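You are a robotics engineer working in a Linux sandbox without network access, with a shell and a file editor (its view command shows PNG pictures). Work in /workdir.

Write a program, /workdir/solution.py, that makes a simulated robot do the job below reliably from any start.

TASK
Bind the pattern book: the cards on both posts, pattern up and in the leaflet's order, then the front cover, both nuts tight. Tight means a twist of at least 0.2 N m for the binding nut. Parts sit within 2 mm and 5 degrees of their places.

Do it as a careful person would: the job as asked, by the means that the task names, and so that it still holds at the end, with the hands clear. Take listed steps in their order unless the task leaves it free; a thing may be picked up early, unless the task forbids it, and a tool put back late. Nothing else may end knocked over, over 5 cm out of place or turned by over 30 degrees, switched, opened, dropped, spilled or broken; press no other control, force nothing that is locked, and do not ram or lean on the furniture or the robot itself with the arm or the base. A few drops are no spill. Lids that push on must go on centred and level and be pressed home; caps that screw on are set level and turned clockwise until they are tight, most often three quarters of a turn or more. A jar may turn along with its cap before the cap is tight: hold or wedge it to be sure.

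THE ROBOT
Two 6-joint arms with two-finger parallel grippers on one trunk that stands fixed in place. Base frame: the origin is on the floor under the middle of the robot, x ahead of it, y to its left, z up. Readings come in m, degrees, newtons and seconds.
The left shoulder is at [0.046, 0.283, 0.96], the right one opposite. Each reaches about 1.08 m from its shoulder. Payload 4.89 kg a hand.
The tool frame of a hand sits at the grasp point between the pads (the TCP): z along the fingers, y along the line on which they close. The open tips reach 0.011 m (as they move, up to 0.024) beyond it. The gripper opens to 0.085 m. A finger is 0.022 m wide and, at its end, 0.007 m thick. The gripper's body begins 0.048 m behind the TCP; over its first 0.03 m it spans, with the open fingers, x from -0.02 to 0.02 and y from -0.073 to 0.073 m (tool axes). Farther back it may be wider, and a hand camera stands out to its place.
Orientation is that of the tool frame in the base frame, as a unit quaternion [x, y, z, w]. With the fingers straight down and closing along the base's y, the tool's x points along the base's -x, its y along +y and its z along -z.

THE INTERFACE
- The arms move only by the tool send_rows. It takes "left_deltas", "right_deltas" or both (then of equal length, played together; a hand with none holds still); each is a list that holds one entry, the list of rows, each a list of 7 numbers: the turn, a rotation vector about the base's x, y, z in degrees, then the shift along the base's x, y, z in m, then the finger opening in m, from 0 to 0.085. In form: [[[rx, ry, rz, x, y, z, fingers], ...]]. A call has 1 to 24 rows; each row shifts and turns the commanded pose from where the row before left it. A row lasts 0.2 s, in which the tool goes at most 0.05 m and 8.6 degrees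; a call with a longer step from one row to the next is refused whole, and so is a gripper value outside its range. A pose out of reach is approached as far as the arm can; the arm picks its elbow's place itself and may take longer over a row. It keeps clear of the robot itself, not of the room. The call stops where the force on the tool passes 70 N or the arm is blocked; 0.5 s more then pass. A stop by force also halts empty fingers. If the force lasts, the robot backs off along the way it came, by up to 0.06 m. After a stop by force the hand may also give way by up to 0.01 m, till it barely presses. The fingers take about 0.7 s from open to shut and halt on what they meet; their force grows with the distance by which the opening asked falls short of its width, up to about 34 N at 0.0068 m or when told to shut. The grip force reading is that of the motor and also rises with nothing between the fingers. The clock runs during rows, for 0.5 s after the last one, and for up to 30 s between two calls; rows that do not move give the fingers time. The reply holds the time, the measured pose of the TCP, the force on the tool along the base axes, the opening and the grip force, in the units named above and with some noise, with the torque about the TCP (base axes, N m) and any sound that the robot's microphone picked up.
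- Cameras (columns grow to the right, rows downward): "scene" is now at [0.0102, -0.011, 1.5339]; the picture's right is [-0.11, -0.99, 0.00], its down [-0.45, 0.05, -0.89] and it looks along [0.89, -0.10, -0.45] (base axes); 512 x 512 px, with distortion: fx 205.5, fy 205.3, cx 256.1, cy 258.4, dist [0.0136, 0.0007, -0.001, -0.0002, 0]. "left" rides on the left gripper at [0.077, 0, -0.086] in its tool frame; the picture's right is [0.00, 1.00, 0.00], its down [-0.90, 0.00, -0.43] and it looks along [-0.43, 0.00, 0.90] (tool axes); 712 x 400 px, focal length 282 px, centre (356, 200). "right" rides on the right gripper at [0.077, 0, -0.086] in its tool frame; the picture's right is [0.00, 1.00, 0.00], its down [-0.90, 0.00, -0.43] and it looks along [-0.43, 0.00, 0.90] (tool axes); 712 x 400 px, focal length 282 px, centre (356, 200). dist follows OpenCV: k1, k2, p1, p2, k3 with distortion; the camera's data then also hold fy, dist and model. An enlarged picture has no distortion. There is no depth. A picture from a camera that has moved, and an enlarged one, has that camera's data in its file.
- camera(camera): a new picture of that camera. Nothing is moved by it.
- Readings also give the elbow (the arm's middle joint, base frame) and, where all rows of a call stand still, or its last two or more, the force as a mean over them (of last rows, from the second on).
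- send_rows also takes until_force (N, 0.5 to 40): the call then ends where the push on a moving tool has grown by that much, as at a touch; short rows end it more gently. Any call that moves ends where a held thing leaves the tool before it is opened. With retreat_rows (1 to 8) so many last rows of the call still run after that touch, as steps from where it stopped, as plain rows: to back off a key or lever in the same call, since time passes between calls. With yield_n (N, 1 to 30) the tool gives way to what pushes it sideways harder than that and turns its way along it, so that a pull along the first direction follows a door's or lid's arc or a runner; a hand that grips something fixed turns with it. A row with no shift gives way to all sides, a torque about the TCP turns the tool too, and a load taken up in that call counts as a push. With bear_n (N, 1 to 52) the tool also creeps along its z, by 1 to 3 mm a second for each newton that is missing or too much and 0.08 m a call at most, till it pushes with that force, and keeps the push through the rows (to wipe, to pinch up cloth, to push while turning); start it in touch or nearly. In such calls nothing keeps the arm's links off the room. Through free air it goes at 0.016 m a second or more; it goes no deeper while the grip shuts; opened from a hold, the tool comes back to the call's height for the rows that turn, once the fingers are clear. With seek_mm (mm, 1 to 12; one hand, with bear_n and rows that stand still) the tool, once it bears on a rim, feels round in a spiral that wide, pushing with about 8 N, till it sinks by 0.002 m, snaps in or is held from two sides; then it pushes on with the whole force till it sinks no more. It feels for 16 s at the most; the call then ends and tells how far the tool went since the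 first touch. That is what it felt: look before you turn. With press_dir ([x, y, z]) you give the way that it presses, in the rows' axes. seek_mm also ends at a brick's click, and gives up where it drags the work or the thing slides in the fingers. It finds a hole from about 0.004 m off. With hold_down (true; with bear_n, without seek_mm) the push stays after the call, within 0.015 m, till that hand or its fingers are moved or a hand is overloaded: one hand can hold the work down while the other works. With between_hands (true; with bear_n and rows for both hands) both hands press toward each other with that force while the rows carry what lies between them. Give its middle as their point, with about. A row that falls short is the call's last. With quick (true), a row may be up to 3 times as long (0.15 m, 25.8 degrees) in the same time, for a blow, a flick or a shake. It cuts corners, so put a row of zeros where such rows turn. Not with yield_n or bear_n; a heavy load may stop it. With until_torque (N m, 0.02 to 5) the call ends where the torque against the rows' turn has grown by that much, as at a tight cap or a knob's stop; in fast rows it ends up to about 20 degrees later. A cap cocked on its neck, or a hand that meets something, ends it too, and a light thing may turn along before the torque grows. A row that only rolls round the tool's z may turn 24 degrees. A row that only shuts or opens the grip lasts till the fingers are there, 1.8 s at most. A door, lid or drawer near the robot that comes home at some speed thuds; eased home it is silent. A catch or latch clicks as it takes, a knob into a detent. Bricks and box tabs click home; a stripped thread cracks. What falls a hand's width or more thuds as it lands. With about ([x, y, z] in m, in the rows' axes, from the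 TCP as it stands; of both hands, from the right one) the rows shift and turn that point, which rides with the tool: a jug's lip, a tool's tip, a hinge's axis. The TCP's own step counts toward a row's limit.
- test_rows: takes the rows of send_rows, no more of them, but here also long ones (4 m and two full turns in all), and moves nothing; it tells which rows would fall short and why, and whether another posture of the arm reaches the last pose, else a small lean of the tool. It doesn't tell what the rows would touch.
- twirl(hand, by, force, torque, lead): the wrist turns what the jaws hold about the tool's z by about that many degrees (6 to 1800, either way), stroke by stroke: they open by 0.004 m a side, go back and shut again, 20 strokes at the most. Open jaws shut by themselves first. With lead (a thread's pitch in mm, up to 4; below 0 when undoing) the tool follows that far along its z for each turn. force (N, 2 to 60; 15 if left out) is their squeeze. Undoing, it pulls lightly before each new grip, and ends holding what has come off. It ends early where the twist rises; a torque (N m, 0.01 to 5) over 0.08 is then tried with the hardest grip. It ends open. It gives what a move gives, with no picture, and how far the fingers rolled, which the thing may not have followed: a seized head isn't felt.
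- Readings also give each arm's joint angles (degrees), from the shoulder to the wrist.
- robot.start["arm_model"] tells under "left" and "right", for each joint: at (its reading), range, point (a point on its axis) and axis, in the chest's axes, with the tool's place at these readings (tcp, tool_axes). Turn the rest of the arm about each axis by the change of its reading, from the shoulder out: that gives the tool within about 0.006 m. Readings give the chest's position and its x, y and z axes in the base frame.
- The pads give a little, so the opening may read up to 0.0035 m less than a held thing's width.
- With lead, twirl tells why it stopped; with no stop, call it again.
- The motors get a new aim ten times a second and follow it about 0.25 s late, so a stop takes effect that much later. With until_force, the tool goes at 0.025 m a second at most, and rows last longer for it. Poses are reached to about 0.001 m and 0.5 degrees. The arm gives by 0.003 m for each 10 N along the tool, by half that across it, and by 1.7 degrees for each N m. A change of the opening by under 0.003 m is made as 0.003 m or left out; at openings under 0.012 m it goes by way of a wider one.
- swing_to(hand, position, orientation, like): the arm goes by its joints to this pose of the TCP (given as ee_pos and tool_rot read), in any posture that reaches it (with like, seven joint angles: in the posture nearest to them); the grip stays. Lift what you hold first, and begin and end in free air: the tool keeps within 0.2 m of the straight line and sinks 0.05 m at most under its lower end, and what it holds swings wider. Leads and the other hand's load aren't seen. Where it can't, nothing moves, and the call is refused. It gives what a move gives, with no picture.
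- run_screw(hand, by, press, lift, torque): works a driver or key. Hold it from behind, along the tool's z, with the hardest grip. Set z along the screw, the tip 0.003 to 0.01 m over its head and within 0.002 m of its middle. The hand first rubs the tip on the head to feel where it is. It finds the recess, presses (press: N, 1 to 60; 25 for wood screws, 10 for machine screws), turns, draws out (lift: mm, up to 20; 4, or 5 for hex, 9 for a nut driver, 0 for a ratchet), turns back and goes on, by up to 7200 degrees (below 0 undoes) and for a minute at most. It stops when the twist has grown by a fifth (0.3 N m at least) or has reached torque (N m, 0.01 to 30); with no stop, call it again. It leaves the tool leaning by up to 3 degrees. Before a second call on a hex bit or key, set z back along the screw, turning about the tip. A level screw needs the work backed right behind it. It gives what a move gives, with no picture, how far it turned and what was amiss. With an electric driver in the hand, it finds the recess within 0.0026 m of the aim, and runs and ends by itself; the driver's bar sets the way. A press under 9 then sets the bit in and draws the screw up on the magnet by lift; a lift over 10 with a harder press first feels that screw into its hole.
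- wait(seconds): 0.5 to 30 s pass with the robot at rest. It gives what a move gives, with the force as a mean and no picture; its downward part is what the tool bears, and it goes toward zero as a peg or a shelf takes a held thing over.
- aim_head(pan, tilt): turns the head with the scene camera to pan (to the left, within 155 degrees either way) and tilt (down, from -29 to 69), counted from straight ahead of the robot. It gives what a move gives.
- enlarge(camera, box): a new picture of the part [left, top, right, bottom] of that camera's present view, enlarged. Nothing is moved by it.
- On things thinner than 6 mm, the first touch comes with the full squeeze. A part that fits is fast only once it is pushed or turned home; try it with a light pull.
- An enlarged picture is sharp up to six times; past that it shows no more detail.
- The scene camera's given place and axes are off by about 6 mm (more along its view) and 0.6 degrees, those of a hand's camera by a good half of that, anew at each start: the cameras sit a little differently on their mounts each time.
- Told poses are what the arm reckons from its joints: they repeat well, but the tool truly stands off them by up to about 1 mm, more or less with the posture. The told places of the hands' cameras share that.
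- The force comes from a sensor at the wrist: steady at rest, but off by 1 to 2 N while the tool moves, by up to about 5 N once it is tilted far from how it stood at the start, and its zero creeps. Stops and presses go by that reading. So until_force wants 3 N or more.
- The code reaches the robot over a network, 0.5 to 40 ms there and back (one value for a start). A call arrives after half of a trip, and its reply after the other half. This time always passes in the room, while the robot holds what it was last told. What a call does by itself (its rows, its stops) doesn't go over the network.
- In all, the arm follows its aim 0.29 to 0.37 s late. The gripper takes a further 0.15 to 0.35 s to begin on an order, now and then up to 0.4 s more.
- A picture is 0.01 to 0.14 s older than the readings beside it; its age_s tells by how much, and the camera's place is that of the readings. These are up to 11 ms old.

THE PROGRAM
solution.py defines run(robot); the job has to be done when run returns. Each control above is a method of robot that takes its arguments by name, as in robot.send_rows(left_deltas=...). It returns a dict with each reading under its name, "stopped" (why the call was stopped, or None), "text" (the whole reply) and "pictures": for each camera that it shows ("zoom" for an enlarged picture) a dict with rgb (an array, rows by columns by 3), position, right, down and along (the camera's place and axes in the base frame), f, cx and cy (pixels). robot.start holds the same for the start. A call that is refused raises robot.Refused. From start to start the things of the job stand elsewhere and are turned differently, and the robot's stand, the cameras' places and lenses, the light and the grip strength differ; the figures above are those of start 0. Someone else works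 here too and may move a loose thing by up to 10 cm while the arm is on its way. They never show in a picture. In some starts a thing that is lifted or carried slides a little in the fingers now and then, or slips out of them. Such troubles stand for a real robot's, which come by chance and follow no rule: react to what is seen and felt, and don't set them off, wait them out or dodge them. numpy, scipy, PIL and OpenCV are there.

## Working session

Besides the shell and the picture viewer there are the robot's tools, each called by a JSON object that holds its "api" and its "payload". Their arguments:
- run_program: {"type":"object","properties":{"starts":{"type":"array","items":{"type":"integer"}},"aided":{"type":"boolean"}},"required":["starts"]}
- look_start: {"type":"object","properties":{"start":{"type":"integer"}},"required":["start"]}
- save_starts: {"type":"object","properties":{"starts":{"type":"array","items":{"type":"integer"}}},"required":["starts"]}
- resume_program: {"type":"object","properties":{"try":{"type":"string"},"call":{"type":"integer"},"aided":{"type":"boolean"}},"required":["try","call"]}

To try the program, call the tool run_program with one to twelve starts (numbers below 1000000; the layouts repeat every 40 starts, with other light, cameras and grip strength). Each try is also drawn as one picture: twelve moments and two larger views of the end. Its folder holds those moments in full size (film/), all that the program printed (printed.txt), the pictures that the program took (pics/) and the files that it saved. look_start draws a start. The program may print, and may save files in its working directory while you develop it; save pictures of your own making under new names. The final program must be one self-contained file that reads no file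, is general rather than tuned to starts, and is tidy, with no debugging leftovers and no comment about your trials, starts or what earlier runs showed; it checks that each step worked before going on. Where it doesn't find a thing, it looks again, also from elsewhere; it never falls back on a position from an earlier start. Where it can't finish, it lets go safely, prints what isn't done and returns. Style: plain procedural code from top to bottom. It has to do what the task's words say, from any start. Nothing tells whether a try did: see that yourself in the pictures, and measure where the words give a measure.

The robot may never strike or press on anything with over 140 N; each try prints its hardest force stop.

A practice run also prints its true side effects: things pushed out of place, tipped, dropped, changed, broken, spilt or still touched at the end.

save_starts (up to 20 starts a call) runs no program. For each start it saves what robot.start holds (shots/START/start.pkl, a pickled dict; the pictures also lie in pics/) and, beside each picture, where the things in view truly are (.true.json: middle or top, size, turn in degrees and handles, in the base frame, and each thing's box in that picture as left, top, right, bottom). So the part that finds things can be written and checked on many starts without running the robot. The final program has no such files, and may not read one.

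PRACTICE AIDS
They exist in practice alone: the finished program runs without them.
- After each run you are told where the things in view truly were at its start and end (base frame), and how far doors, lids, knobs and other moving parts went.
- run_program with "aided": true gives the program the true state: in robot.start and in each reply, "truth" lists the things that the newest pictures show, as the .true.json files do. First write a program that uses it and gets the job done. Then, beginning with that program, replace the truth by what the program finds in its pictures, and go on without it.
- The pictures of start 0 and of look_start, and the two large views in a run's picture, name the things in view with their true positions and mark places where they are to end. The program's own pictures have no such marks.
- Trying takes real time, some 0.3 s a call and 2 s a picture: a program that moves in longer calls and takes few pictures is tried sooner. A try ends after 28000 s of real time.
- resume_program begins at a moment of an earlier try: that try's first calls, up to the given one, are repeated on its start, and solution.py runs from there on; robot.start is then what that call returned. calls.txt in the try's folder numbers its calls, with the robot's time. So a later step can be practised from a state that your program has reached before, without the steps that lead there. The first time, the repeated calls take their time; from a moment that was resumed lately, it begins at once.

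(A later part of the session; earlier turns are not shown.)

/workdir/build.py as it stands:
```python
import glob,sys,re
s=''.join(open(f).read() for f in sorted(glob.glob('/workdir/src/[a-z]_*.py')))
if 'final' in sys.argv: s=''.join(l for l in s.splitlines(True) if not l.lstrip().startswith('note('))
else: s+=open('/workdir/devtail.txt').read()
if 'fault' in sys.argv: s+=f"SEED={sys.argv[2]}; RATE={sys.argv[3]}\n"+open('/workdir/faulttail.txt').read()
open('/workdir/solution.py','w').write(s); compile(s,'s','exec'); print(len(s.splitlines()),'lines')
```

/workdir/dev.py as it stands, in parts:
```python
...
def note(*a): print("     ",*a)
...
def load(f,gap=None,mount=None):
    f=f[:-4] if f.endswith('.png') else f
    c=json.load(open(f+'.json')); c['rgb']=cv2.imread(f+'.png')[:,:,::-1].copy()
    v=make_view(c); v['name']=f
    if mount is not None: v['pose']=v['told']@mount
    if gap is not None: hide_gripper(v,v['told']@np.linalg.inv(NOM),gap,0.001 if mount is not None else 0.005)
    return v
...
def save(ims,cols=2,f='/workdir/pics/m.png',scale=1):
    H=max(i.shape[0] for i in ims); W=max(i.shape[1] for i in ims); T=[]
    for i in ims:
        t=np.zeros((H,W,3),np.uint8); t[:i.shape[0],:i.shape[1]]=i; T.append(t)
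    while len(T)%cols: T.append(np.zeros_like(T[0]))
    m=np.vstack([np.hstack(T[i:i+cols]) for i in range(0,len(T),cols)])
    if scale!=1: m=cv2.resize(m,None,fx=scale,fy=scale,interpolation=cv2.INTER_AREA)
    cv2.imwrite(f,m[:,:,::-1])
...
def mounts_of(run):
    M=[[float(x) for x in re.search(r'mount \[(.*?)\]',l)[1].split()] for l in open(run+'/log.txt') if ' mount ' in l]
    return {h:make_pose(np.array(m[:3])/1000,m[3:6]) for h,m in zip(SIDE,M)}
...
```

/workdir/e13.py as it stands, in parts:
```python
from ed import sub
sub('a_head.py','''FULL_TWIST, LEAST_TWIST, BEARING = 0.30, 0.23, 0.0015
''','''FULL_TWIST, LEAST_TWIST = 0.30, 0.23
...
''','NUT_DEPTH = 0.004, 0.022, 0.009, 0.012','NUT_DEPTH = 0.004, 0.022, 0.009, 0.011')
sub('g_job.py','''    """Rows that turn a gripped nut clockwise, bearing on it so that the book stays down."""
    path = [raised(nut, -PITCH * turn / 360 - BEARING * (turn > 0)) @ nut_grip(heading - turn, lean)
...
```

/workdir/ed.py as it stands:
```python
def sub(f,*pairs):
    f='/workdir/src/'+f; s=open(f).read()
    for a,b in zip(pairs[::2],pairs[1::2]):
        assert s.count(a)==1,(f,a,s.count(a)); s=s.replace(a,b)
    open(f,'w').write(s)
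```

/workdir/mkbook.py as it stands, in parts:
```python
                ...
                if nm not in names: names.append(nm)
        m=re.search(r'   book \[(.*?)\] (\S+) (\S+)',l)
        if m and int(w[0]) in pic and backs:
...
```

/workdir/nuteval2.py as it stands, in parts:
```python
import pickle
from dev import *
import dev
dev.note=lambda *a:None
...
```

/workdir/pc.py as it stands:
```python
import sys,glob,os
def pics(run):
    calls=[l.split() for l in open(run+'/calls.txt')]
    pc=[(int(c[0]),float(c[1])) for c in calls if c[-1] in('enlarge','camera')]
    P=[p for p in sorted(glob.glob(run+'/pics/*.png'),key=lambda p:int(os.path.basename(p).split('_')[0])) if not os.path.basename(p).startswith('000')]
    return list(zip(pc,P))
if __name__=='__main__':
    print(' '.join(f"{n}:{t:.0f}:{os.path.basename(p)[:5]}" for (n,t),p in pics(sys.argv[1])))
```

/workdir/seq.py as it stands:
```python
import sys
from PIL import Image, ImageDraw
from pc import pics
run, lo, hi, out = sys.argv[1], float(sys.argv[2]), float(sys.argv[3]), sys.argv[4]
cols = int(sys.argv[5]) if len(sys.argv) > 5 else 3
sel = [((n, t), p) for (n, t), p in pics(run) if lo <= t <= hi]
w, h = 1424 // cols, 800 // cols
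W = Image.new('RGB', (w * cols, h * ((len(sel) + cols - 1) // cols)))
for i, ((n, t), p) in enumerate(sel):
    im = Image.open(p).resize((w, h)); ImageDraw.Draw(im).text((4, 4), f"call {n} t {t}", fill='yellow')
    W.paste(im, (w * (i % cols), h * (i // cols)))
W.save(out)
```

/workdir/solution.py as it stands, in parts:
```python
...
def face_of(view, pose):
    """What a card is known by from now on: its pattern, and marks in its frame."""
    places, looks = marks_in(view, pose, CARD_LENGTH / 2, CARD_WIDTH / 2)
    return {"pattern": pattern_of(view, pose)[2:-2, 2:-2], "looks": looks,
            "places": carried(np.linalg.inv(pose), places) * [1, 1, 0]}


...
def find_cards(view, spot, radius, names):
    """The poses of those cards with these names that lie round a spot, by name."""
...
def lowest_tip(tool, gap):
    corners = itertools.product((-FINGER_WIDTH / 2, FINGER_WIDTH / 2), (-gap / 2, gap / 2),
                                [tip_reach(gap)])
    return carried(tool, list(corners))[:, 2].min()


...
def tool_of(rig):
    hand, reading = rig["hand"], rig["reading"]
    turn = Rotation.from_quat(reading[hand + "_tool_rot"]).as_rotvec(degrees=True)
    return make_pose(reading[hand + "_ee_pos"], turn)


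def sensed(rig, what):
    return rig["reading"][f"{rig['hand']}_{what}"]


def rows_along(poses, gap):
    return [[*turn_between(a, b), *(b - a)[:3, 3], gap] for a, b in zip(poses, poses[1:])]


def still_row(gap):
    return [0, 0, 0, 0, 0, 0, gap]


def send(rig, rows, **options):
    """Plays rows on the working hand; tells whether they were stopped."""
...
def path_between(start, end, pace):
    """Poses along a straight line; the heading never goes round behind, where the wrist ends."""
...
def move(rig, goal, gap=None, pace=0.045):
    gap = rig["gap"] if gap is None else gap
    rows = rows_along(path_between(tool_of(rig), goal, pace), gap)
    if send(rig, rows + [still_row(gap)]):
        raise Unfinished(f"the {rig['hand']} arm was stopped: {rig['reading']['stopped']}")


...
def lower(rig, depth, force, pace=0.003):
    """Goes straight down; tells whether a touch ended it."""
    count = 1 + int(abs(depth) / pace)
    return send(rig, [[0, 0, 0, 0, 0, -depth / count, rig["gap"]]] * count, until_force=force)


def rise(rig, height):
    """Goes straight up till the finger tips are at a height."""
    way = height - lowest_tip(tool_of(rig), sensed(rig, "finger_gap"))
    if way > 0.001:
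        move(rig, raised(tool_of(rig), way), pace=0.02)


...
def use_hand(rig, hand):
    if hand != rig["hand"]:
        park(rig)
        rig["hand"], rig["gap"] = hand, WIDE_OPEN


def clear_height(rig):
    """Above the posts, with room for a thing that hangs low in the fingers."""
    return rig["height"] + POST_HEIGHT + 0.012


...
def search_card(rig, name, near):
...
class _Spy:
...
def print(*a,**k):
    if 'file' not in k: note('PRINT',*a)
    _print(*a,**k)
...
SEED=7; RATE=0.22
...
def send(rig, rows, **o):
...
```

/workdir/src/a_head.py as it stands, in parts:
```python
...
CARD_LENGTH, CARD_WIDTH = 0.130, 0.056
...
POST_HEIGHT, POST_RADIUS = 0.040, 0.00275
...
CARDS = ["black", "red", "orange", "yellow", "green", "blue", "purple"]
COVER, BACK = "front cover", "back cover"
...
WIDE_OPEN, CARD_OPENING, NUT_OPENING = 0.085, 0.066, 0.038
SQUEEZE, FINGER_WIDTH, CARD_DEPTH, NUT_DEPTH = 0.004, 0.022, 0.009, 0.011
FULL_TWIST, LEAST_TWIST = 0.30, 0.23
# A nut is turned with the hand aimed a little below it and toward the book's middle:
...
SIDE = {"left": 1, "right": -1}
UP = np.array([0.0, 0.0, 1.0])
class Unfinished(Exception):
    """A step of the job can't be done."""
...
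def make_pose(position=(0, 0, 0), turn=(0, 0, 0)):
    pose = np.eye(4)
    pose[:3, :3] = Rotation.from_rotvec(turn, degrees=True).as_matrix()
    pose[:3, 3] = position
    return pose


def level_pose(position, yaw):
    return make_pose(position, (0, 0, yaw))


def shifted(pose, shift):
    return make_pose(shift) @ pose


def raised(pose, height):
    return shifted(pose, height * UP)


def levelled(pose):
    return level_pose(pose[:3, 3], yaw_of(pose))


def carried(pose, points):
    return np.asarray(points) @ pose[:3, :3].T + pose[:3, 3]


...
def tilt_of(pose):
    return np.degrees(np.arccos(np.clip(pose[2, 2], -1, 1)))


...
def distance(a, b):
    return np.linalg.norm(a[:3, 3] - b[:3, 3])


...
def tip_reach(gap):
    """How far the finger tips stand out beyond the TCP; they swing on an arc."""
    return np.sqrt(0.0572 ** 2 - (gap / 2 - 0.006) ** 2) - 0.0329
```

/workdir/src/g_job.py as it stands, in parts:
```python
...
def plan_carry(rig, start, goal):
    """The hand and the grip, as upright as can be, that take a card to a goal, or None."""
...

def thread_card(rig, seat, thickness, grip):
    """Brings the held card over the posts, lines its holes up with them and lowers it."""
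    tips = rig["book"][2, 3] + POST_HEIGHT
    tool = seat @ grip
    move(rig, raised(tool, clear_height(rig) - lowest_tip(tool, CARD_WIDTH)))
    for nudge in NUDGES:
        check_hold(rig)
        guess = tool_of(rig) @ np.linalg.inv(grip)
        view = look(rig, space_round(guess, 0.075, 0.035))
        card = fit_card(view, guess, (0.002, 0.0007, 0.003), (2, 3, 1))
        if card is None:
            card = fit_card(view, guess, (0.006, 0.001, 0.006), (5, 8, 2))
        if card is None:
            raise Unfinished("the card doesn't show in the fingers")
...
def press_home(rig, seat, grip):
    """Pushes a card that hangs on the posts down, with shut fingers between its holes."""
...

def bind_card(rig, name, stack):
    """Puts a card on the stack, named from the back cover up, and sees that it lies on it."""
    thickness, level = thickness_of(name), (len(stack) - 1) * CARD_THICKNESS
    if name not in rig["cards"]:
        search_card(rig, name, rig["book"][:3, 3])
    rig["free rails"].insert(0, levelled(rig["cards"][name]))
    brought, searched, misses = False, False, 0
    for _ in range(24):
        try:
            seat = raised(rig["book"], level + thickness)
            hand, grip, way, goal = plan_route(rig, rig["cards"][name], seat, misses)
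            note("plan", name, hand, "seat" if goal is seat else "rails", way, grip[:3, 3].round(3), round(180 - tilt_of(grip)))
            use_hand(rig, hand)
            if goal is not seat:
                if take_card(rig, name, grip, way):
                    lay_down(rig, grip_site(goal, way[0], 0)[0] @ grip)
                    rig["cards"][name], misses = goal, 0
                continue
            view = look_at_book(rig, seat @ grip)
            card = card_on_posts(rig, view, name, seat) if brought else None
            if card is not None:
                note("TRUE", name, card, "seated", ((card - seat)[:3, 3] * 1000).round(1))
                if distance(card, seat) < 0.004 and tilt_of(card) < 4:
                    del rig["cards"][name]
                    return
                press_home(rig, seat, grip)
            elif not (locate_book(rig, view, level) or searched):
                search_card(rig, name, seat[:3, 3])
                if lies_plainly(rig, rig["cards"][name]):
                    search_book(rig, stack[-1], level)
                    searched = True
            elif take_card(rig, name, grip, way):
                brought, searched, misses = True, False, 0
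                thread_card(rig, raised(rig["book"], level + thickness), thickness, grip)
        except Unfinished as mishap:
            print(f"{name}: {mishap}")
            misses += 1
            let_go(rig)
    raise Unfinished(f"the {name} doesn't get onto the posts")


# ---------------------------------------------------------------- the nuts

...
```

View /workdir/pics/lean242.png

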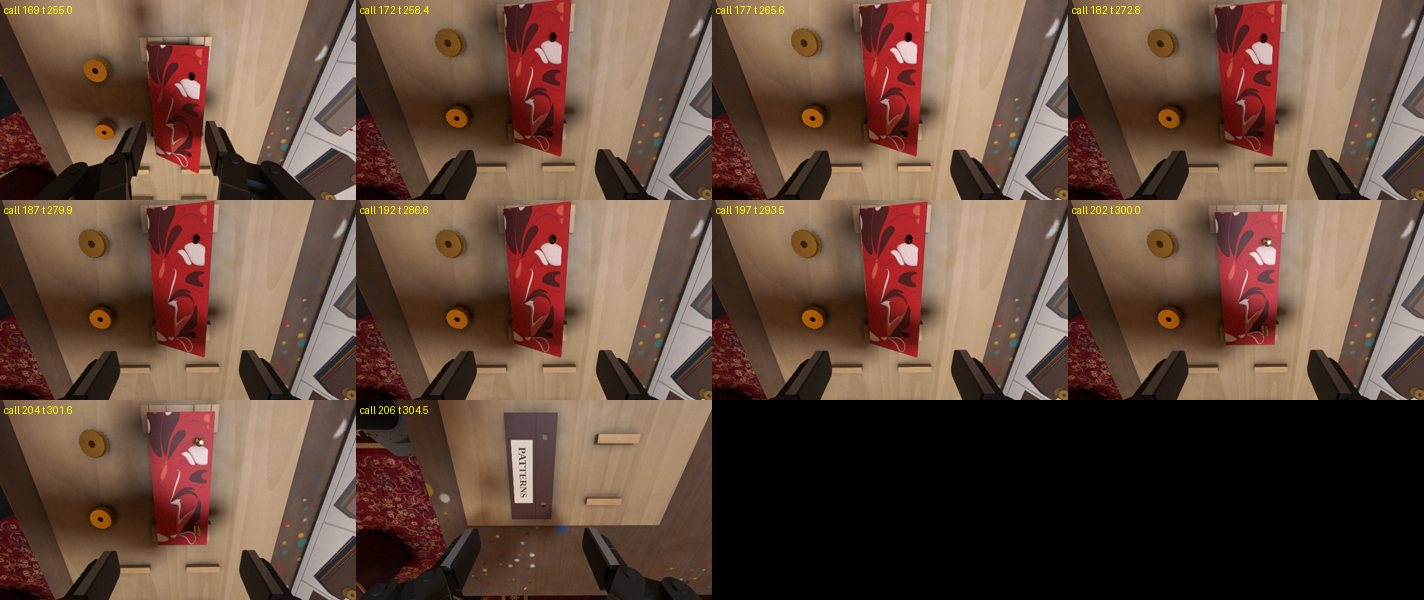

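```bash
cd /workdir && python3 - <<'E'
from ed import sub
sub('g_job.py', '''def bind_card(rig, name, stack):''', '''def ease_down(rig, name):
    """Slides a steeply leaning card a little down its slope, with shut fingers at its upper edge."""
    card = rig["cards"][name]
    down = -np.sign(card[2, 1]) * card[:3, 1]
    plan = plan_carry(rig, shifted(card, SLIDE * down), card)
    if plan is None:
        raise Unfinished("the card's upper edge is out of reach")
    use_hand(rig, plan[0])
    tool = card @ plan[1] @ make_pose((0, 0, tip_reach(CARD_WIDTH) - tip_reach(0)))
    at_edge = shifted(tool, -(CARD_WIDTH / 2 + FINGER_THICKNESS) * down)
    behind = shifted(at_edge, -0.006 * down)
    move(rig, raised(behind, 0.01 + clear_height(rig) - lowest_tip(behind, 0)), 0)
    if not lower(rig, (tool_of(rig) - behind)[2, 3], 3):
        path = path_between(behind, shifted(at_edge, SLIDE * down), 0.002)
        stopped = send(rig, rows_along(path, 0), until_force=3)
        note("eased", stopped, sensed(rig, "wrist_force"))
    rise(rig, clear_height(rig))
    search_card(rig, name, card[:3, 3])


def bind_card(rig, name, stack):''',
'''            seat = raised(rig["book"], level + thickness)
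            hand, grip, way, goal''', '''            if abs(rig["cards"][name][2, 1]) > 0.5 and misses % 2 == 0:
                ease_down(rig, name)
                continue
            seat = raised(rig["book"], level + thickness)
            hand, grip, way, goal''')
sub('a_head.py', '''SQUEEZE, FINGER_WIDTH, CARD_DEPTH, NUT_DEPTH = 0.004, 0.022, 0.009, 0.011
''', '''FINGER_WIDTH, FINGER_THICKNESS = 0.022, 0.007
SQUEEZE, CARD_DEPTH, NUT_DEPTH, SLIDE = 0.004, 0.009, 0.011, 0.012
''')
E
cat > resumetail.txt <<'E'
def run(robot):
    spy=_Spy(robot)
    rig = {"robot": spy, "reading": robot.start, "hand": R['hand'], "gap": R.get('gap',WIDE_OPEN), "taken": None,
           "height": R['height'], "mounts": {h:make_pose(np.array(m[:3])/1000,m[3:6]) for h,m in zip(SIDE,R['mounts'])}, "cards": {}, "faces": R['faces'], "free rails": [],
           "bound posts": [], "book": level_pose(R['book'],-90), "board": level_pose([*R['book'][:2],0.753],-90)}
    spy.start=dict(robot.start); spy.start['pictures']={}
    for h in SIDE:
        r=spy.camera(camera=h); spy.start['pictures'][h]=r['pictures'][h]
    rig['cards'][R['name']]=R['old']
    try:
        search_card(rig,R['name'],rig['book'][:3,3])
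        rig['free rails']=[R['old']]
        _lev=levelled
        bind_card_from(rig,R['name'],R['stack'])
    except Unfinished as e: print('GAVE UP',e)
E
cat > mkresume.py <<'E'
import sys,pickle,subprocess
from dev import *
import dev
from pc import pics
dev.note=lambda *a:None
run,name,hand=sys.argv[1:4]
L=open(run+'/log.txt').read().splitlines()
M=[[float(x) for x in re.search(r'mount \[(.*?)\]',l)[1].split()] for l in L if ' mount ' in l]
h=[float(l.split()[3]) for l in L if l.split()[2]=='height'][-1]
b=[[float(x) for x in re.search(r'book \[(.*?)\]',l)[1].split()] for l in L if '   book [' in l][1]
faces={}; olds={}
for hd,m in mounts_of(run).items():
    v=load([p for _,p in pics(run) if p.endswith(hd+'.png')][3],0.085,m)
    for n,c in find_cards(v,np.array([b[0]-.02,b[1]+SIDE[hd]*.2,h]),0.3,CARDS+[COVER]).items(): faces[n]=face_of(v,c); olds[n]=levelled(c)
order=['black','purple','blue','green','yellow','orange','red',COVER]
R=dict(hand=hand,height=h,mounts=M,faces={name:faces[name]},book=b,name=name,old=olds[name],stack=[BACK]+order[:order.index(name)])
subprocess.run(['python3','build.py'])
s=open('solution.py').read()
src=s[s.index('def bind_card('):s.index('# ---------------------------------------------------------------- the nuts')]
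src=src.replace('def bind_card(','def bind_card_from(').replace('''    rig["free rails"].insert(0, levelled(rig["cards"][name]))\n''','').replace('brought, searched, misses = False, False, 0','brought, searched, misses = True, False, 1')
s+=src+f"import pickle\nR=pickle.loads({pickle.dumps(R)!r})\n"+open('resumetail.txt').read()
open('solution.py','w').write(s)
E
sed -i 's/ and misses % 2 == 0:/ and misses < 4:/' src/g_job.py; python3 mkresume.py runs/033_start240 black right
```

```text
1439 lines
```

{"api": "resume_program", "payload": {"try": "033_start240", "call": 46, "aided": true}}

```text
start 240: the program ran to its end; ended at 1749 s after 610 calls; force stops 0; side effects: none; picture: runs/034_start240/film.png
truly, at the start (base frame, m): black pattern card middle [0.831, -0.185, 0.762], turned -90.0 degrees; purple pattern card middle [0.931, 0.305, 0.762], turned -90.0 degrees; blue pattern card middle [0.931, -0.345, 0.762], turned -90.0 degrees; green pattern card middle [0.831, 0.145, 0.762], turned -90.0 degrees; yellow pattern card middle [0.931, -0.185, 0.762], turned -90.0 degrees; orange pattern card middle [0.831, 0.305, 0.762], turned -90.0 degrees; red pattern card middle [0.931, 0.145, 0.762], turned -90.0 degrees; front cover middle [0.831, -0.345, 0.763], turned -90.0 degrees; binding nut middle [0.806, 0.02, 0.76], turned -90.0 degrees; binding nut middle [0.806, -0.06, 0.76], turned -90.0 degrees
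truly, at the end (base frame, m): black pattern card middle [0.892, -0.033, 0.784], turned -90.0 degrees; purple pattern card middle [0.931, 0.305, 0.762], turned -90.0 degrees; blue pattern card middle [0.931, -0.345, 0.762], turned -90.0 degrees; green pattern card middle [0.831, 0.145, 0.762], turned -90.0 degrees; yellow pattern card middle [0.931, -0.185, 0.762], turned -90.0 degrees; orange pattern card middle [0.831, 0.305, 0.762], turned -90.0 degrees; red pattern card middle [0.931, 0.145, 0.762], turned -90.0 degrees; front cover middle [0.831, -0.345, 0.763], turned -90.0 degrees; binding nut middle [0.806, 0.02, 0.76], turned -90.0 degrees; binding nut middle [0.806, -0.06, 0.76], turned -90.0 degrees; back cover middle [0.901, -0.02, 0.783], turned -90.0 degrees; kit board middle [0.881, -0.02, 0.752], turned -90.0 degrees
GAVE UP the black doesn't get onto the posts
```

```bash
cd /workdir && grep -v '   name\|   card\|like\|label' runs/034_start240/log.txt | sed 's/@.*//' | cut -c1-150 | head -20; tail -5 runs/034_start240/log.txt | cut -c1-150; grep -c . runs/034_start240/log.txt
```

```text
   4   76.2 match 39 11 7 
   4   76.2 TRUE found black  err [-2.6 -0.8 -0.3] yaw -0.4 tilt 36.9/46 
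   7   86.1 eased True [3.9, 0.0, 0.8] 
  10   91.2 match 39 8 4 
  12   98.7 match 39 11 4 
  14  107.3 match 39 9 5 
  16  111.6 match 39 8 4 
  43  173.5 match 39 11 6 
  43  173.5 TRUE found black  err [  4.2  -2.1 -11.2] yaw 4.1 tilt 11.8/41 
  43  173.5 plan black right rails (0.035, 1) [0.    0.    0.011] 0 
  46  183.8 match 39 8 5 
  48  188.8 match 39 8 6 
  50  195.2 match 39 10 5 
  52  202.5 match 39 8 5 
  54  208.0 match 39 11 6 
  56  213.7 match 39 10 5 
  81  272.4 match 39 10 5 
  81  272.4 TRUE found black  err [  7.8  -6.1 -21.5] yaw 0.8 tilt 1.7/41 
  81  272.4 plan black right rails (0.035, 1) [0.    0.    0.011] 0 
  84  282.1 match 59 10 4 
 610 1748.7 like False @fit_known_card/find_known_card/search_card/ease_down/bind_card_from
 610 1748.7    card [ 0.866  -0.0353  0.8093] -64.7 37.8 0.71 0.6 @fit_card/fit_known_card/find_known_card/search_card/ease_down
 610 1748.7 like 0.53 @fit_known_card/find_known_card/search_card/ease_down/bind_card_from
 610 1748.7 TRUE found black  err [-26.   -2.3  23.8] yaw 25.3 tilt 37.8/41 @search_card/ease_down/bind_card_from/run
 610 1748.7 PRINT GAVE UP the black doesn't get onto the posts @print/run
6470
```

```bash
cd /workdir && ls runs/034_start240/pics | head -24 | tr '\n' ' '; python3 - <<'E'
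import glob
from PIL import Image
P=sorted(glob.glob('/workdir/runs/034_start240/pics/*.png'),key=lambda p:int(p.split('/')[-1].split('_')[0]))
P=[p for p in P if '/000' not in p]
sel=P[2:8]
W=Image.new('RGB',(1424,1200))
for i,p in enumerate(sel): W.paste(Image.open(p).resize((712,400)),(712*(i%2),400*(i//2)))
W.save('/workdir/pics/m.png'); print(sel)
E
```

```text
057_zoom.json 057_zoom.png 058_left.json 058_left.png 059_right.json 059_right.png 062_right.json 062_right.png 070_right.json 070_right.png 073_right.json 073_right.png 076_right.json 076_right.png 078_right.json 078_right.png 081_right.json 081_right.png 084_right.json 084_right.png 086_right.json 086_right.png 089_right.json 089_right.png ['/workdir/runs/034_start240/pics/059_right.png', '/workdir/runs/034_start240/pics/062_right.png', '/workdir/runs/034_start240/pics/070_right.png', '/workdir/runs/034_start240/pics/073_right.png', '/workdir/runs/034_start240/pics/076_right.png', '/workdir/runs/034_start240/pics/078_right.png']
```

View /workdir/pics/m.png

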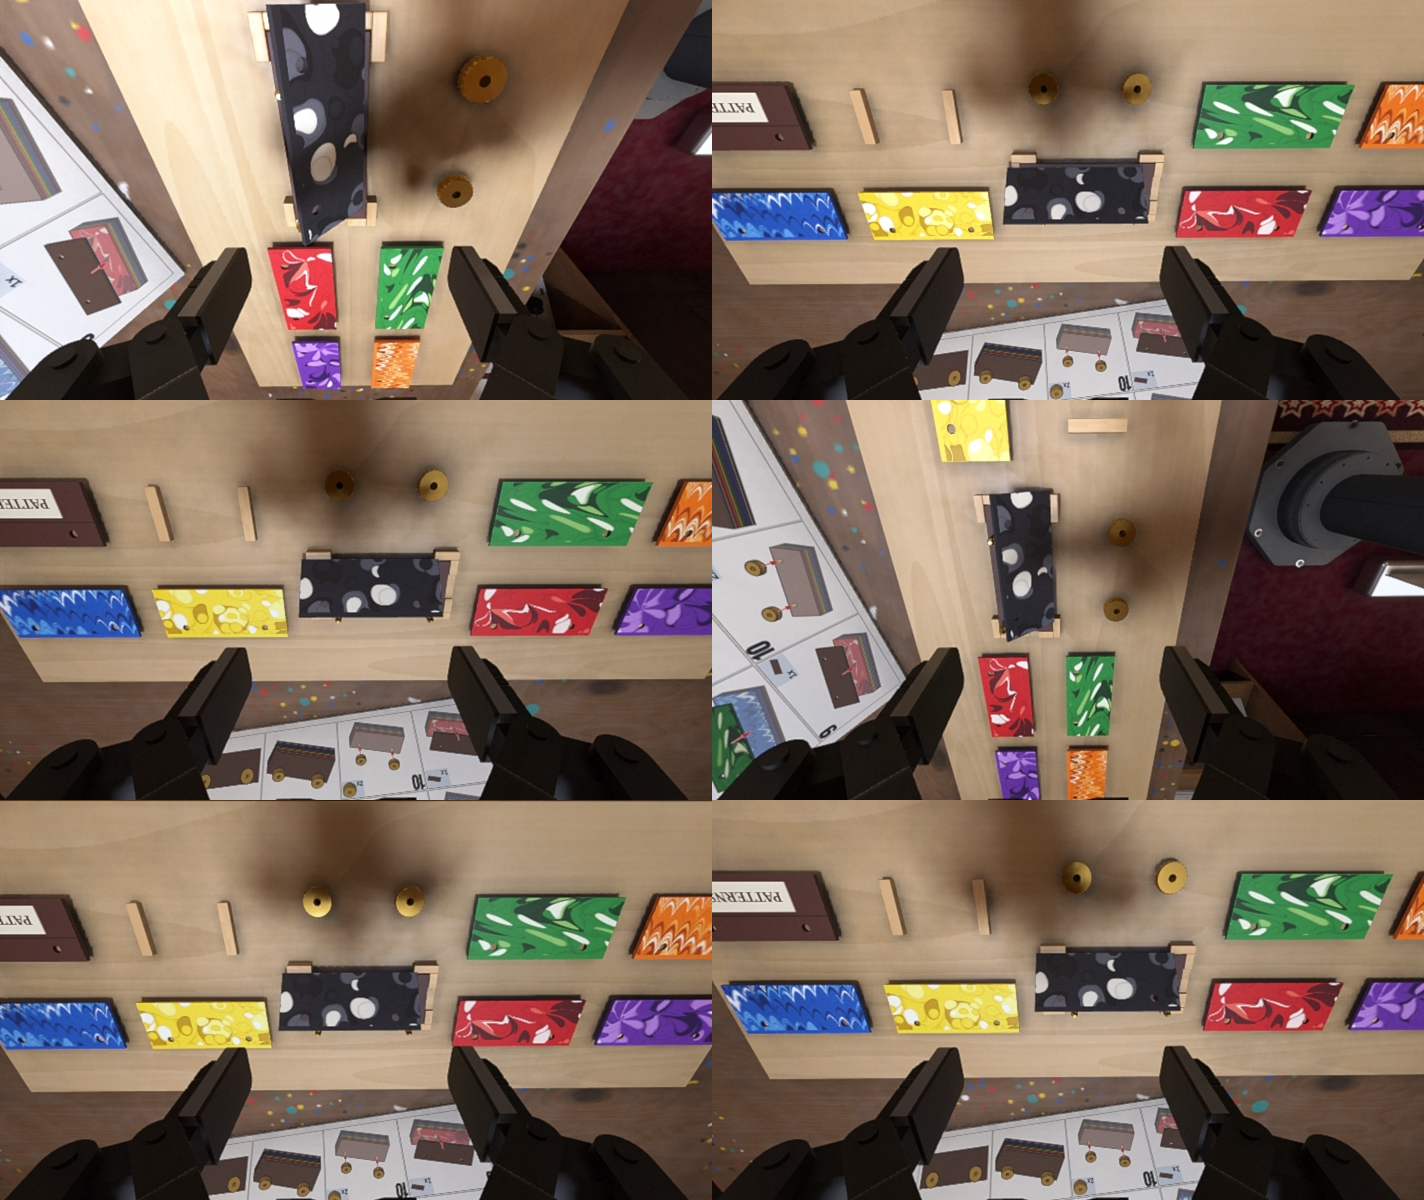

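```bash
cd /workdir && python3 - <<'E'
from ed import sub
sub('g_job.py', '''def thread_card(rig, seat, thickness, grip):
    """Brings the held card over the posts, lines its holes up with them and lowers it."""
    tips = rig["book"][2, 3] + POST_HEIGHT
    tool = seat @ grip
    move(rig, raised(tool, clear_height(rig) - lowest_tip(tool, CARD_WIDTH)))
''', '''def bring_beside_posts(rig, seat, grip):
    """Carries the held card to the book in front of the posts, so that it can't fall onto them."""
    along, across, _ = carried(np.linalg.inv(seat) @ tool_of(rig), np.linalg.inv(grip)[:3, 3])
    for place in [along] * int(across > -BESIDE_POSTS) + [0]:
        tool = seat @ make_pose((place, -BESIDE_POSTS, 0)) @ grip
        move(rig, raised(tool, clear_height(rig) - lowest_tip(tool, CARD_WIDTH)))


def thread_card(rig, seat, thickness, grip):
    """Brings the held card over the posts, lines its holes up with them and lowers it."""
    tips = rig["book"][2, 3] + POST_HEIGHT
    bring_beside_posts(rig, seat, grip)
''',
'''            if card is not None:
                note("TRUE", name, card, "seated", ((card - seat)[:3, 3] * 1000).round(1))
                if distance(card, seat) < 0.004 and tilt_of(card) < 4:
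                    del rig["cards"][name]
                    return
                press_home(rig, seat, grip)
''', '''            note("on posts", card is not None and ((card - seat)[:3, 3] * 1000).round(1), card is not None and round(tilt_of(card)))
            if card is not None and distance(card, seat) < 0.004 and tilt_of(card) < 4:
                del rig["cards"][name]
                return
            if card is not None and presses < 3:
                press_home(rig, seat, grip)
                presses += 1
''',
'''    brought, searched, misses = False, False, 0
''', '''    brought, searched, misses, presses = False, False, 0, 0
''',
'''                brought, searched, misses = True, False, 0
''', '''                brought, searched, misses, presses = True, False, 0, 0
''')
sub('a_head.py', '''SQUEEZE, CARD_DEPTH, NUT_DEPTH, SLIDE = 0.004, 0.009, 0.011, 0.012
''', '''SQUEEZE, CARD_DEPTH, NUT_DEPTH = 0.004, 0.009, 0.011
BESIDE_POSTS, SLIDE = 0.018, 0.012
''')
s=open('mkresume.py').read().replace("'brought, searched, misses = False, False, 0','brought, searched, misses = True, False, 1'","'presses = False, False, 0, 0','presses = True, False, 1, 0'")
open('mkresume.py','w').write(s)
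s=open('build.py').read()
s=s.replace("open('/workdir/solution.py','w')","if 'near' in sys.argv: s+=f\"SEED={sys.argv[2]}; SHARE={sys.argv[3]}\\n\"+open('/workdir/neartail.txt').read()\nopen('/workdir/solution.py','w')")
open('build.py','w').write(s)
E
cat > neartail.txt <<'E'
_bring=bring_beside_posts; _F={'done':set()}
def bring_beside_posts(rig, seat, grip):
    rng=_F.setdefault('rng',np.random.default_rng(int(rig['robot'].start['pictures']['scene']['rgb'].sum())+SEED))
    key=len(rig['cards'])
    if key in _F['done']: return _bring(rig,seat,grip)
    _F['done'].add(key)
    side=np.sign(carried(np.linalg.inv(seat),tool_of(rig)[:3,3])[0]); gap=rig['gap']; wide=sensed(rig,'finger_gap')+0.008
    def at(a,b):
        t=seat@make_pose((a,b,0))@grip; return raised(t,clear_height(rig)-lowest_tip(t,CARD_WIDTH))
    if rng.random()<SHARE and key<8:
        _bring(rig,seat,grip); b=-rng.uniform(0.001,0.014); move(rig,at(0,b)); where=('final',round(b,4))
        send(rig,[still_row(wide)])
    else:
        a=side*rng.uniform(0.0,0.16); move(rig,at(side*0.16,-BESIDE_POSTS)); move(rig,at(a,-BESIDE_POSTS)); where=('lane',round(a,3))
        send(rig,rows_along(path_between(tool_of(rig),at(side*max(0,abs(a)-0.09),-BESIDE_POSTS),0.045),wide)+[still_row(wide)])
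    send(rig,[still_row(gap)])
    r=rig['robot'].camera(camera=rig['hand'])
    note('INJECTED',where,[(t['name'][:6],(np.array(t['centre'])-rig['book'][:3,3]).round(3),t['yaw'],t['tilt']) for t in r.get('truth',[]) if ('card' in t['name'] or 'front' in t['name']) and np.linalg.norm(np.array(t['centre'][:2])-tool_of(rig)[:2,3])<0.08 and (np.linalg.norm(np.array(t['centre'][:2])-seat[:2,3])>0.002 or t['tilt']>2)])
    raise Unfinished('injected drop')
E
python3 build.py near 1 0.45; python3 build.py near 1 0.45 >/dev/null
```

```text
1468 lines
```

{"api": "run_program", "payload": {"starts": [240,242,245,247], "aided": true}}

```text
start 240: the program ran to its end; ended at 1347 s after 838 calls; force stops 0; side effects: none; picture: runs/035_start240/film.png
truly, at the start (base frame, m): black pattern card middle [0.831, -0.185, 0.762], turned -90.0 degrees; purple pattern card middle [0.931, 0.305, 0.762], turned -90.0 degrees; blue pattern card middle [0.931, -0.345, 0.762], turned -90.0 degrees; green pattern card middle [0.831, 0.145, 0.762], turned -90.0 degrees; yellow pattern card middle [0.931, -0.185, 0.762], turned -90.0 degrees; orange pattern card middle [0.831, 0.305, 0.762], turned -90.0 degrees; red pattern card middle [0.931, 0.145, 0.762], turned -90.0 degrees; front cover middle [0.831, -0.345, 0.763], turned -90.0 degrees; binding nut middle [0.806, 0.02, 0.76], turned -90.0 degrees; binding nut middle [0.806, -0.06, 0.76], turned -90.0 degrees
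truly, at the end (base frame, m): black pattern card middle [0.901, -0.02, 0.766], turned -91.0 degrees; purple pattern card middle [0.9, -0.021, 0.769], turned -91.0 degrees; blue pattern card middle [0.901, -0.021, 0.772], turned -91.0 degrees; green pattern card middle [0.9, -0.021, 0.775], turned -91.0 degrees; yellow pattern card middle [0.901, -0.021, 0.778], turned -91.0 degrees; orange pattern card middle [0.901, -0.02, 0.781], turned -90.0 degrees; red pattern card middle [0.901, -0.02, 0.784], turned -90.0 degrees; front cover middle [0.901, -0.02, 0.788], turned -90.0 degrees; binding nut middle [0.917, -0.062, 0.797], turned -120.0 degrees; binding nut middle [0.917, 0.022, 0.797], turned -115.0 degrees
black: injected drop
purple: injected drop
blue: injected drop
green: injected drop
yellow: injected drop
orange: injected drop
red: injected drop
front cover: injected drop
The book is bound: black, purple, blue, green, yellow, orange, red, front cover, both nuts tight.
time 1347.0

start 242: the program ran to its end; ended at 993 s after 498 calls; force stops 0; side effects: none; picture: runs/035_start242/film.png
truly, at the start (base frame, m): black pattern card middle [0.731, 0.015, 0.762], turned -90.0 degrees; purple pattern card middle [0.831, 0.505, 0.762], turned -90.0 degrees; blue pattern card middle [0.831, -0.145, 0.762], turned -90.0 degrees; green pattern card middle [0.731, 0.345, 0.762], turned -90.0 degrees; yellow pattern card middle [0.831, 0.015, 0.762], turned -90.0 degrees; orange pattern card middle [0.731, 0.505, 0.762], turned -90.0 degrees; red pattern card middle [0.831, 0.345, 0.762], turned -90.0 degrees; front cover middle [0.731, -0.145, 0.763], turned -90.0 degrees; binding nut middle [0.715, 0.221, 0.76], turned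 -105.0 degrees; binding nut middle [0.706, 0.14, 0.76], turned -90.0 degrees; back cover middle [0.801, 0.18, 0.783], turned -90.0 degrees; kit board middle [0.781, 0.18, 0.752], turned -90.0 degrees
truly, at the end (base frame, m): black pattern card middle [0.801, 0.179, 0.766], turned -90.0 degrees; purple pattern card middle [0.801, 0.179, 0.769], turned -90.0 degrees; blue pattern card middle [0.801, 0.179, 0.772], turned -90.0 degrees; green pattern card middle [0.801, 0.179, 0.775], turned -90.0 degrees; yellow pattern card middle [0.801, 0.179, 0.778], turned -90.0 degrees; orange pattern card middle [0.8, 0.179, 0.781], turned -90.0 degrees; red pattern card middle [0.801, 0.18, 0.784], turned -89.0 degrees; front cover middle [0.786, 0.179, 0.787], turned -90.0 degrees; binding nut middle [0.715, 0.221, 0.76], turned -105.0 degrees; binding nut middle [0.706, 0.14, 0.76], turned -90.0 degrees
black: injected drop
purple: injected drop
blue: injected drop
green: injected drop
yellow: injected drop
orange: injected drop
red: injected drop
front cover: injected drop
Giving up: the front cover doesn't get onto the posts. Not done: front cover, first nut, second nut.
time 993.0

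start 245: the program ran to its end; ended at 1385 s after 821 calls; force stops 0; side effects: none; picture: runs/035_start245/film.png
truly, at the start (base frame, m): black pattern card middle [0.731, -0.035, 0.762], turned -90.0 degrees; purple pattern card middle [0.831, 0.455, 0.762], turned -90.0 degrees; blue pattern card middle [0.831, -0.195, 0.762], turned -90.0 degrees; green pattern card middle [0.731, 0.295, 0.762], turned -90.0 degrees; yellow pattern card middle [0.831, -0.035, 0.762], turned -90.0 degrees; orange pattern card middle [0.731, 0.455, 0.762], turned -90.0 degrees; red pattern card middle [0.831, 0.295, 0.762], turned -90.0 degrees; front cover middle [0.731, -0.195, 0.763], turned -90.0 degrees; binding nut middle [0.713, 0.186, 0.76], turned -90.0 degrees; binding nut middle [0.706, 0.09, 0.76], turned -90.0 degrees; back cover middle [0.801, 0.13, 0.783], turned -90.0 degrees; kit board middle [0.781, 0.13, 0.752], turned -90.0 degrees
truly, at the end (base frame, m): black pattern card middle [0.8, 0.131, 0.766], turned -91.0 degrees; purple pattern card middle [0.801, 0.131, 0.769], turned -91.0 degrees; blue pattern card middle [0.8, 0.131, 0.772], turned -91.0 degrees; green pattern card middle [0.8, 0.131, 0.775], turned -91.0 degrees; yellow pattern card middle [0.8, 0.131, 0.778], turned -91.0 degrees; orange pattern card middle [0.8, 0.131, 0.781], turned -91.0 degrees; red pattern card middle [0.8, 0.131, 0.784], turned -91.0 degrees; front cover middle [0.801, 0.13, 0.788], turned -90.0 degrees; binding nut middle [0.816, 0.088, 0.797], turned -122.0 degrees; binding nut middle [0.817, 0.172, 0.797], turned -120.0 degrees
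black: injected drop
purple: injected drop
blue: injected drop
blue: the fingers didn't close on the thing
green: injected drop
yellow: injected drop
orange: injected drop
red: injected drop
front cover: injected drop
The book is bound: black, purple, blue, green, yellow, orange, red, front cover, both nuts tight.
time 1385.1

start 247: the program ran to its end; ended at 1252 s after 732 calls; force stops 0; side effects: none; picture: runs/035_start247/film.png
truly, at the start (base frame, m): black pattern card middle [0.781, -0.135, 0.762], turned -90.0 degrees; purple pattern card middle [0.881, 0.355, 0.762], turned -90.0 degrees; blue pattern card middle [0.881, -0.295, 0.762], turned -90.0 degrees; green pattern card middle [0.781, 0.195, 0.762], turned -90.0 degrees; yellow pattern card middle [0.881, -0.135, 0.762], turned -90.0 degrees; orange pattern card middle [0.781, 0.355, 0.762], turned -90.0 degrees; red pattern card middle [0.881, 0.195, 0.762], turned -90.0 degrees; front cover middle [0.781, -0.295, 0.763], turned -90.0 degrees; binding nut middle [0.756, 0.07, 0.76], turned -90.0 degrees; binding nut middle [0.756, -0.01, 0.76], turned -90.0 degrees; back cover middle [0.851, 0.03, 0.783], turned -90.0 degrees; kit board middle [0.831, 0.03, 0.752], turned -90.0 degrees
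truly, at the end (base frame, m): black pattern card middle [0.85, 0.03, 0.766], turned -90.0 degrees; purple pattern card middle [0.85, 0.03, 0.769], turned -90.0 degrees; blue pattern card middle [0.851, 0.03, 0.772], turned -90.0 degrees; green pattern card middle [0.851, 0.03, 0.775], turned -90.0 degrees; yellow pattern card middle [0.851, 0.03, 0.778], turned -90.0 degrees; orange pattern card middle [0.851, 0.03, 0.781], turned -90.0 degrees; red pattern card middle [0.851, 0.03, 0.784], turned -90.0 degrees; front cover middle [0.851, 0.031, 0.788], turned -90.0 degrees; binding nut middle [0.866, -0.012, 0.797], turned -119.0 degrees; binding nut middle [0.867, 0.072, 0.797], turned -118.0 degrees
black: injected drop
purple: injected drop
blue: injected drop
green: injected drop
yellow: injected drop
orange: injected drop
red: injected drop
front cover: injected drop
The book is bound: black, purple, blue, green, yellow, orange, red, front cover, both nuts tight.
time 1252.0
```

```bash
cd /workdir; cat > dropsum.py <<'E'
import sys,glob,re
for f in sorted(glob.glob(f'runs/{sys.argv[1]}_*/log.txt')):
    print(f.split('/')[1]); cur=None
    for l in list(open(f))+['0 9999 INJECTED end @']:
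        l=l.rsplit('@',1)[0]; w=l.split()
        if w[2]=='INJECTED' or (w[2]=='plan' and w[3]=='nut'):
            if cur: print('  ',cur[0],'|',''.join(cur[1]),f"{float(w[1])-cur[2]:.0f}s")
            cur=None
            if w[2]=='INJECTED' and w[3]!='end': cur=[re.sub(r"array|np.float64|[()\[\]',]",'',' '.join(w[3:]))[:90],[],float(w[1])]
        elif cur:
            if w[2]=='eased': cur[1].append('E' if w[3]=='False' else 'e')
            if w[2]=='gripped': cur[1].append('g')
            if w[2]=='PRINT' and 'inject' not in l: cur[1].append('!')
            if w[2]=='on' and w[4]!='False': cur[1].append('p')
            if w[2]=='TRUE' and w[3]=='found': cur[1].append('f')
E
python3 dropsum.py 035; awk '/INJECTED/{n++} n==8' runs/035_start242/log.txt | grep -v '   name\|match\|   card\|like' | sed 's/@.*//' | cut -c1-150 | head -16
```

```text
035_start240
   lane 0.089 black  -0.018 -0.041 0.  -90.0 0 | fggpg 89s
   lane -0.073 purple -0.017 0.056 0.003 -90.0 0 | fggpg 103s
   lane 0.014 blue p -0.019 0.001 0.008 -90.0 0 | fggpg 99s
   lane -0.063 green  -0.017 0.026 0.01  -91.0 0 | fggpg 90s
   lane 0.009 yellow -0.019 0.002 0.013 -90.0 0 | fggpg 90s
   lane -0.101 orange -0.019 0.06  0.015 -90.0 0 | fggpg 90s
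   lane -0.105 red pa -0.018 0.063 0.019 -90.0 0 | ggpg 78s
   final -0.0079 front  -0.009 0.  0.031 -89.0 24 | fggp 61s
035_start242
   lane 0.046 black  -0.018 -0.041 0.002 -90.0 0 | fggpg 83s
   lane -0.138  | gpg 62s
   final -0.0029 blue p -0.001 -0.  0.02  -90.0 20 | ppg 37s
   lane -0.043 green  -0.017 0.008 0.011 -91.0 0 | fggpg 87s
   final -0.0018 yellow 0.002 0.  0.027 -90.0 20 | ppg 32s
   lane -0.059 orange -0.018 0.043 0.018 -90.0 0 | fggpg 102s
   final -0.007 red pa -0.014 -0.001 0.02  -90.0 0 | ggpg 76s
   final -0.0105 front  -0.014 -0.001 0.024 -90.0 0 | fffffffffffffffffffffff!! 9445s
035_start245
   lane 0.083 black  -0.018 -0.046 0.001 -91.0 0 | fggpg 83s
   final -0.0077 purple -0.008 -0.  0.024 -90.0 42 | fefEfggpg 153s
   final -0.011 blue p -0.016 0.001 0.007 -89.0 0 | ffg!ggpg 135s
   final -0.0138 green  -0.021 -0.  0.011 -97.0 0 | fggpg 81s
   lane 0.032 yellow -0.018 -0.016 0.013 -91.0 0 | fggpg 87s
   final -0.0122 orange -0.019 0.001 0.017 -87.0 0 | fggpg 108s
   lane -0.121 red pa -0.019 0.081 0.014 -90.0 19 | ggpg 71s
   lane 0.031 front  -0.019 -0.018 0.023 -90.0 0 | fggp 102s
035_start247
   lane 0.075 black  -0.017 -0.023 0.002 -90.0 0 | fggpg 99s
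   lane -0.021 purple -0.018 0.001 0.006 -90.0 0 | fggpg 122s
   final -0.0136 blue p -0.018 -0.002 0.008 -90.0 0 | fggpg 120s
   final -0.008 black  -0.002 -0.001 0.002 -90.0 0 purple -0.002 -0.001 0.005 -90.0 0 green   | fggpg 87s
   lane 0.148 yellow -0.017 -0.118 0.003 -90.0 12 | ggpg 80s
   lane -0.131 orange -0.019 0.085 0.014 -91.0 11 | fggpg 88s
   lane -0.058 red pa -0.017 0.03  0.02  -90.0 0 | ggpg 84s
   final -0.0025 front  -0.002 0.001 0.035 -89.0 24 | pppp 24s
 339  554.4 INJECTED ('final', -0.0105) [('front ', array([-0.014, -0.001,  0.024]), -90.0, 0)] 
 339  554.4 PRINT front cover: injected drop 
 340  555.8 plan front cover left seat (0, 0) [0.    0.    0.011] 0 
 342  557.0 on posts False False 
 342  557.0    book [0.7999 0.1799 0.765 ] -89.62 0.76 0.64 
 351  579.6    label 1.02 
 360  599.3 TRUE found front  err [-0.9  0.  -1.6] yaw 0.5 tilt 0.5/0 
 360  599.3 plan front cover left rails (0.035, 1) [-0.02   0.     0.011] 0 
 364  610.6 TRUE found front  err [ 2.5  0.1 -2.3] yaw 0.7 tilt 13.3/0 
 364  610.6 plan front cover left rails (0.035, 1) [0.    0.    0.011] 0 
 368  622.0 TRUE found front  err [ 2.7  0.4 -3.1] yaw 0.2 tilt 13.2/0 
 368  622.0 plan front cover left rails (0.035, 1) [0.    0.    0.011] 0 
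 372  633.2 TRUE found front  err [ 2.5  0.5 -3.2] yaw 0.0 tilt 13.3/0 
 372  633.2 plan front cover left rails (0.035, 1) [0.    0.    0.011] 0 
 376  644.3    label 0.79 
 376  644.3    label 0.78 
```

```bash
cd /workdir && awk '$1>=360 && $1<=368' runs/035_start242/log.txt | grep -v '   name' | sed 's/@.*//' | cut -c1-110 | head -44; python3 seq.py runs/035_start242 556 612 pics/m.png 3
```

```text
 360  599.3    card [0.7988 0.172  0.7602] -89.9 0.5 0.66 0.45 
 360  599.3 like False 
 360  599.3    card [0.7452 0.1799 0.7554] -89.7 2.6 0.46 0.31 
 360  599.3 like False 
 360  599.3    card [0.745  0.1791 0.7536] 90.0 2.8 0.45 0.22 
 360  599.3 like False 
 360  599.3 match 99 62 54 
 360  599.3    card [0.7998 0.1719 0.7578] -90.2 2.1 0.66 0.45 
 360  599.3 like False 
 360  599.3    card [0.7851 0.179  0.7874] -89.5 0.5 0.91 0.74 
 360  599.3 like 0.93 
 360  599.3 TRUE found front  err [-0.9  0.  -1.6] yaw 0.5 tilt 0.5/0 
 360  599.3 plan front cover left rails (0.035, 1) [-0.02   0.     0.011] 0 
 362  604.9    card [0.7906 0.18   0.7869] -89.6 1.5 0.65 0.15 
 362  604.9 like False 
 362  604.9    card [0.7879 0.1949 0.7688] -90.0 0.7 0.69 0.14 
 362  604.9 like False 
 362  604.9    card [0.8063 0.135  0.7602] 90.3 2.5 0.53 0.28 
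 362  604.9 like False 
 362  604.9    card [0.7312 0.1909 0.765 ] 90.0 2.1 0.4 0.3 
 362  604.9 like False 
 362  604.9 match 107 58 53 
 362  604.9    card [0.7874 0.1873 0.7654] -90.8 9.0 0.64 0.14 
 362  604.9 like False 
 362  604.9    card [0.7906 0.1801 0.7867] -89.6 1.8 0.65 0.14 
 362  604.9 like False 
 364  610.6    card [0.7949 0.2285 0.7643] -89.7 1.9 0.47 0.08 
 364  610.6 like False 
 364  610.6    card [0.7959 0.1863 0.7599] -89.8 0.4 0.7 0.29 
 364  610.6 like False 
 364  610.6    card [0.7591 0.1313 0.7613] -171.7 1.2 0.32 0.11 
 364  610.6 like False 
 364  610.6 match 107 67 54 
 364  610.6    card [0.7954 0.2282 0.7625] -89.2 4.4 0.47 0.08 
 364  610.6 like False 
 364  610.6    card [0.7885 0.1791 0.7867] -89.3 13.3 0.79 0.6 
 364  610.6 like 0.72 
 364  610.6 TRUE found front  err [ 2.5  0.1 -2.3] yaw 0.7 tilt 13.3/0 
 364  610.6 plan front cover left rails (0.035, 1) [0.    0.    0.011] 0 
 366  616.1    card [0.7906 0.1801 0.7867] -89.7 4.4 0.67 0.14 
 366  616.1 like False 
 366  616.1    card [0.7872 0.195  0.7688] -90.0 1.5 0.71 0.14 
 366  616.1 like False 
 366  616.1    card [0.8052 0.1354 0.7605] 89.9 2.5 0.51 0.31 
```

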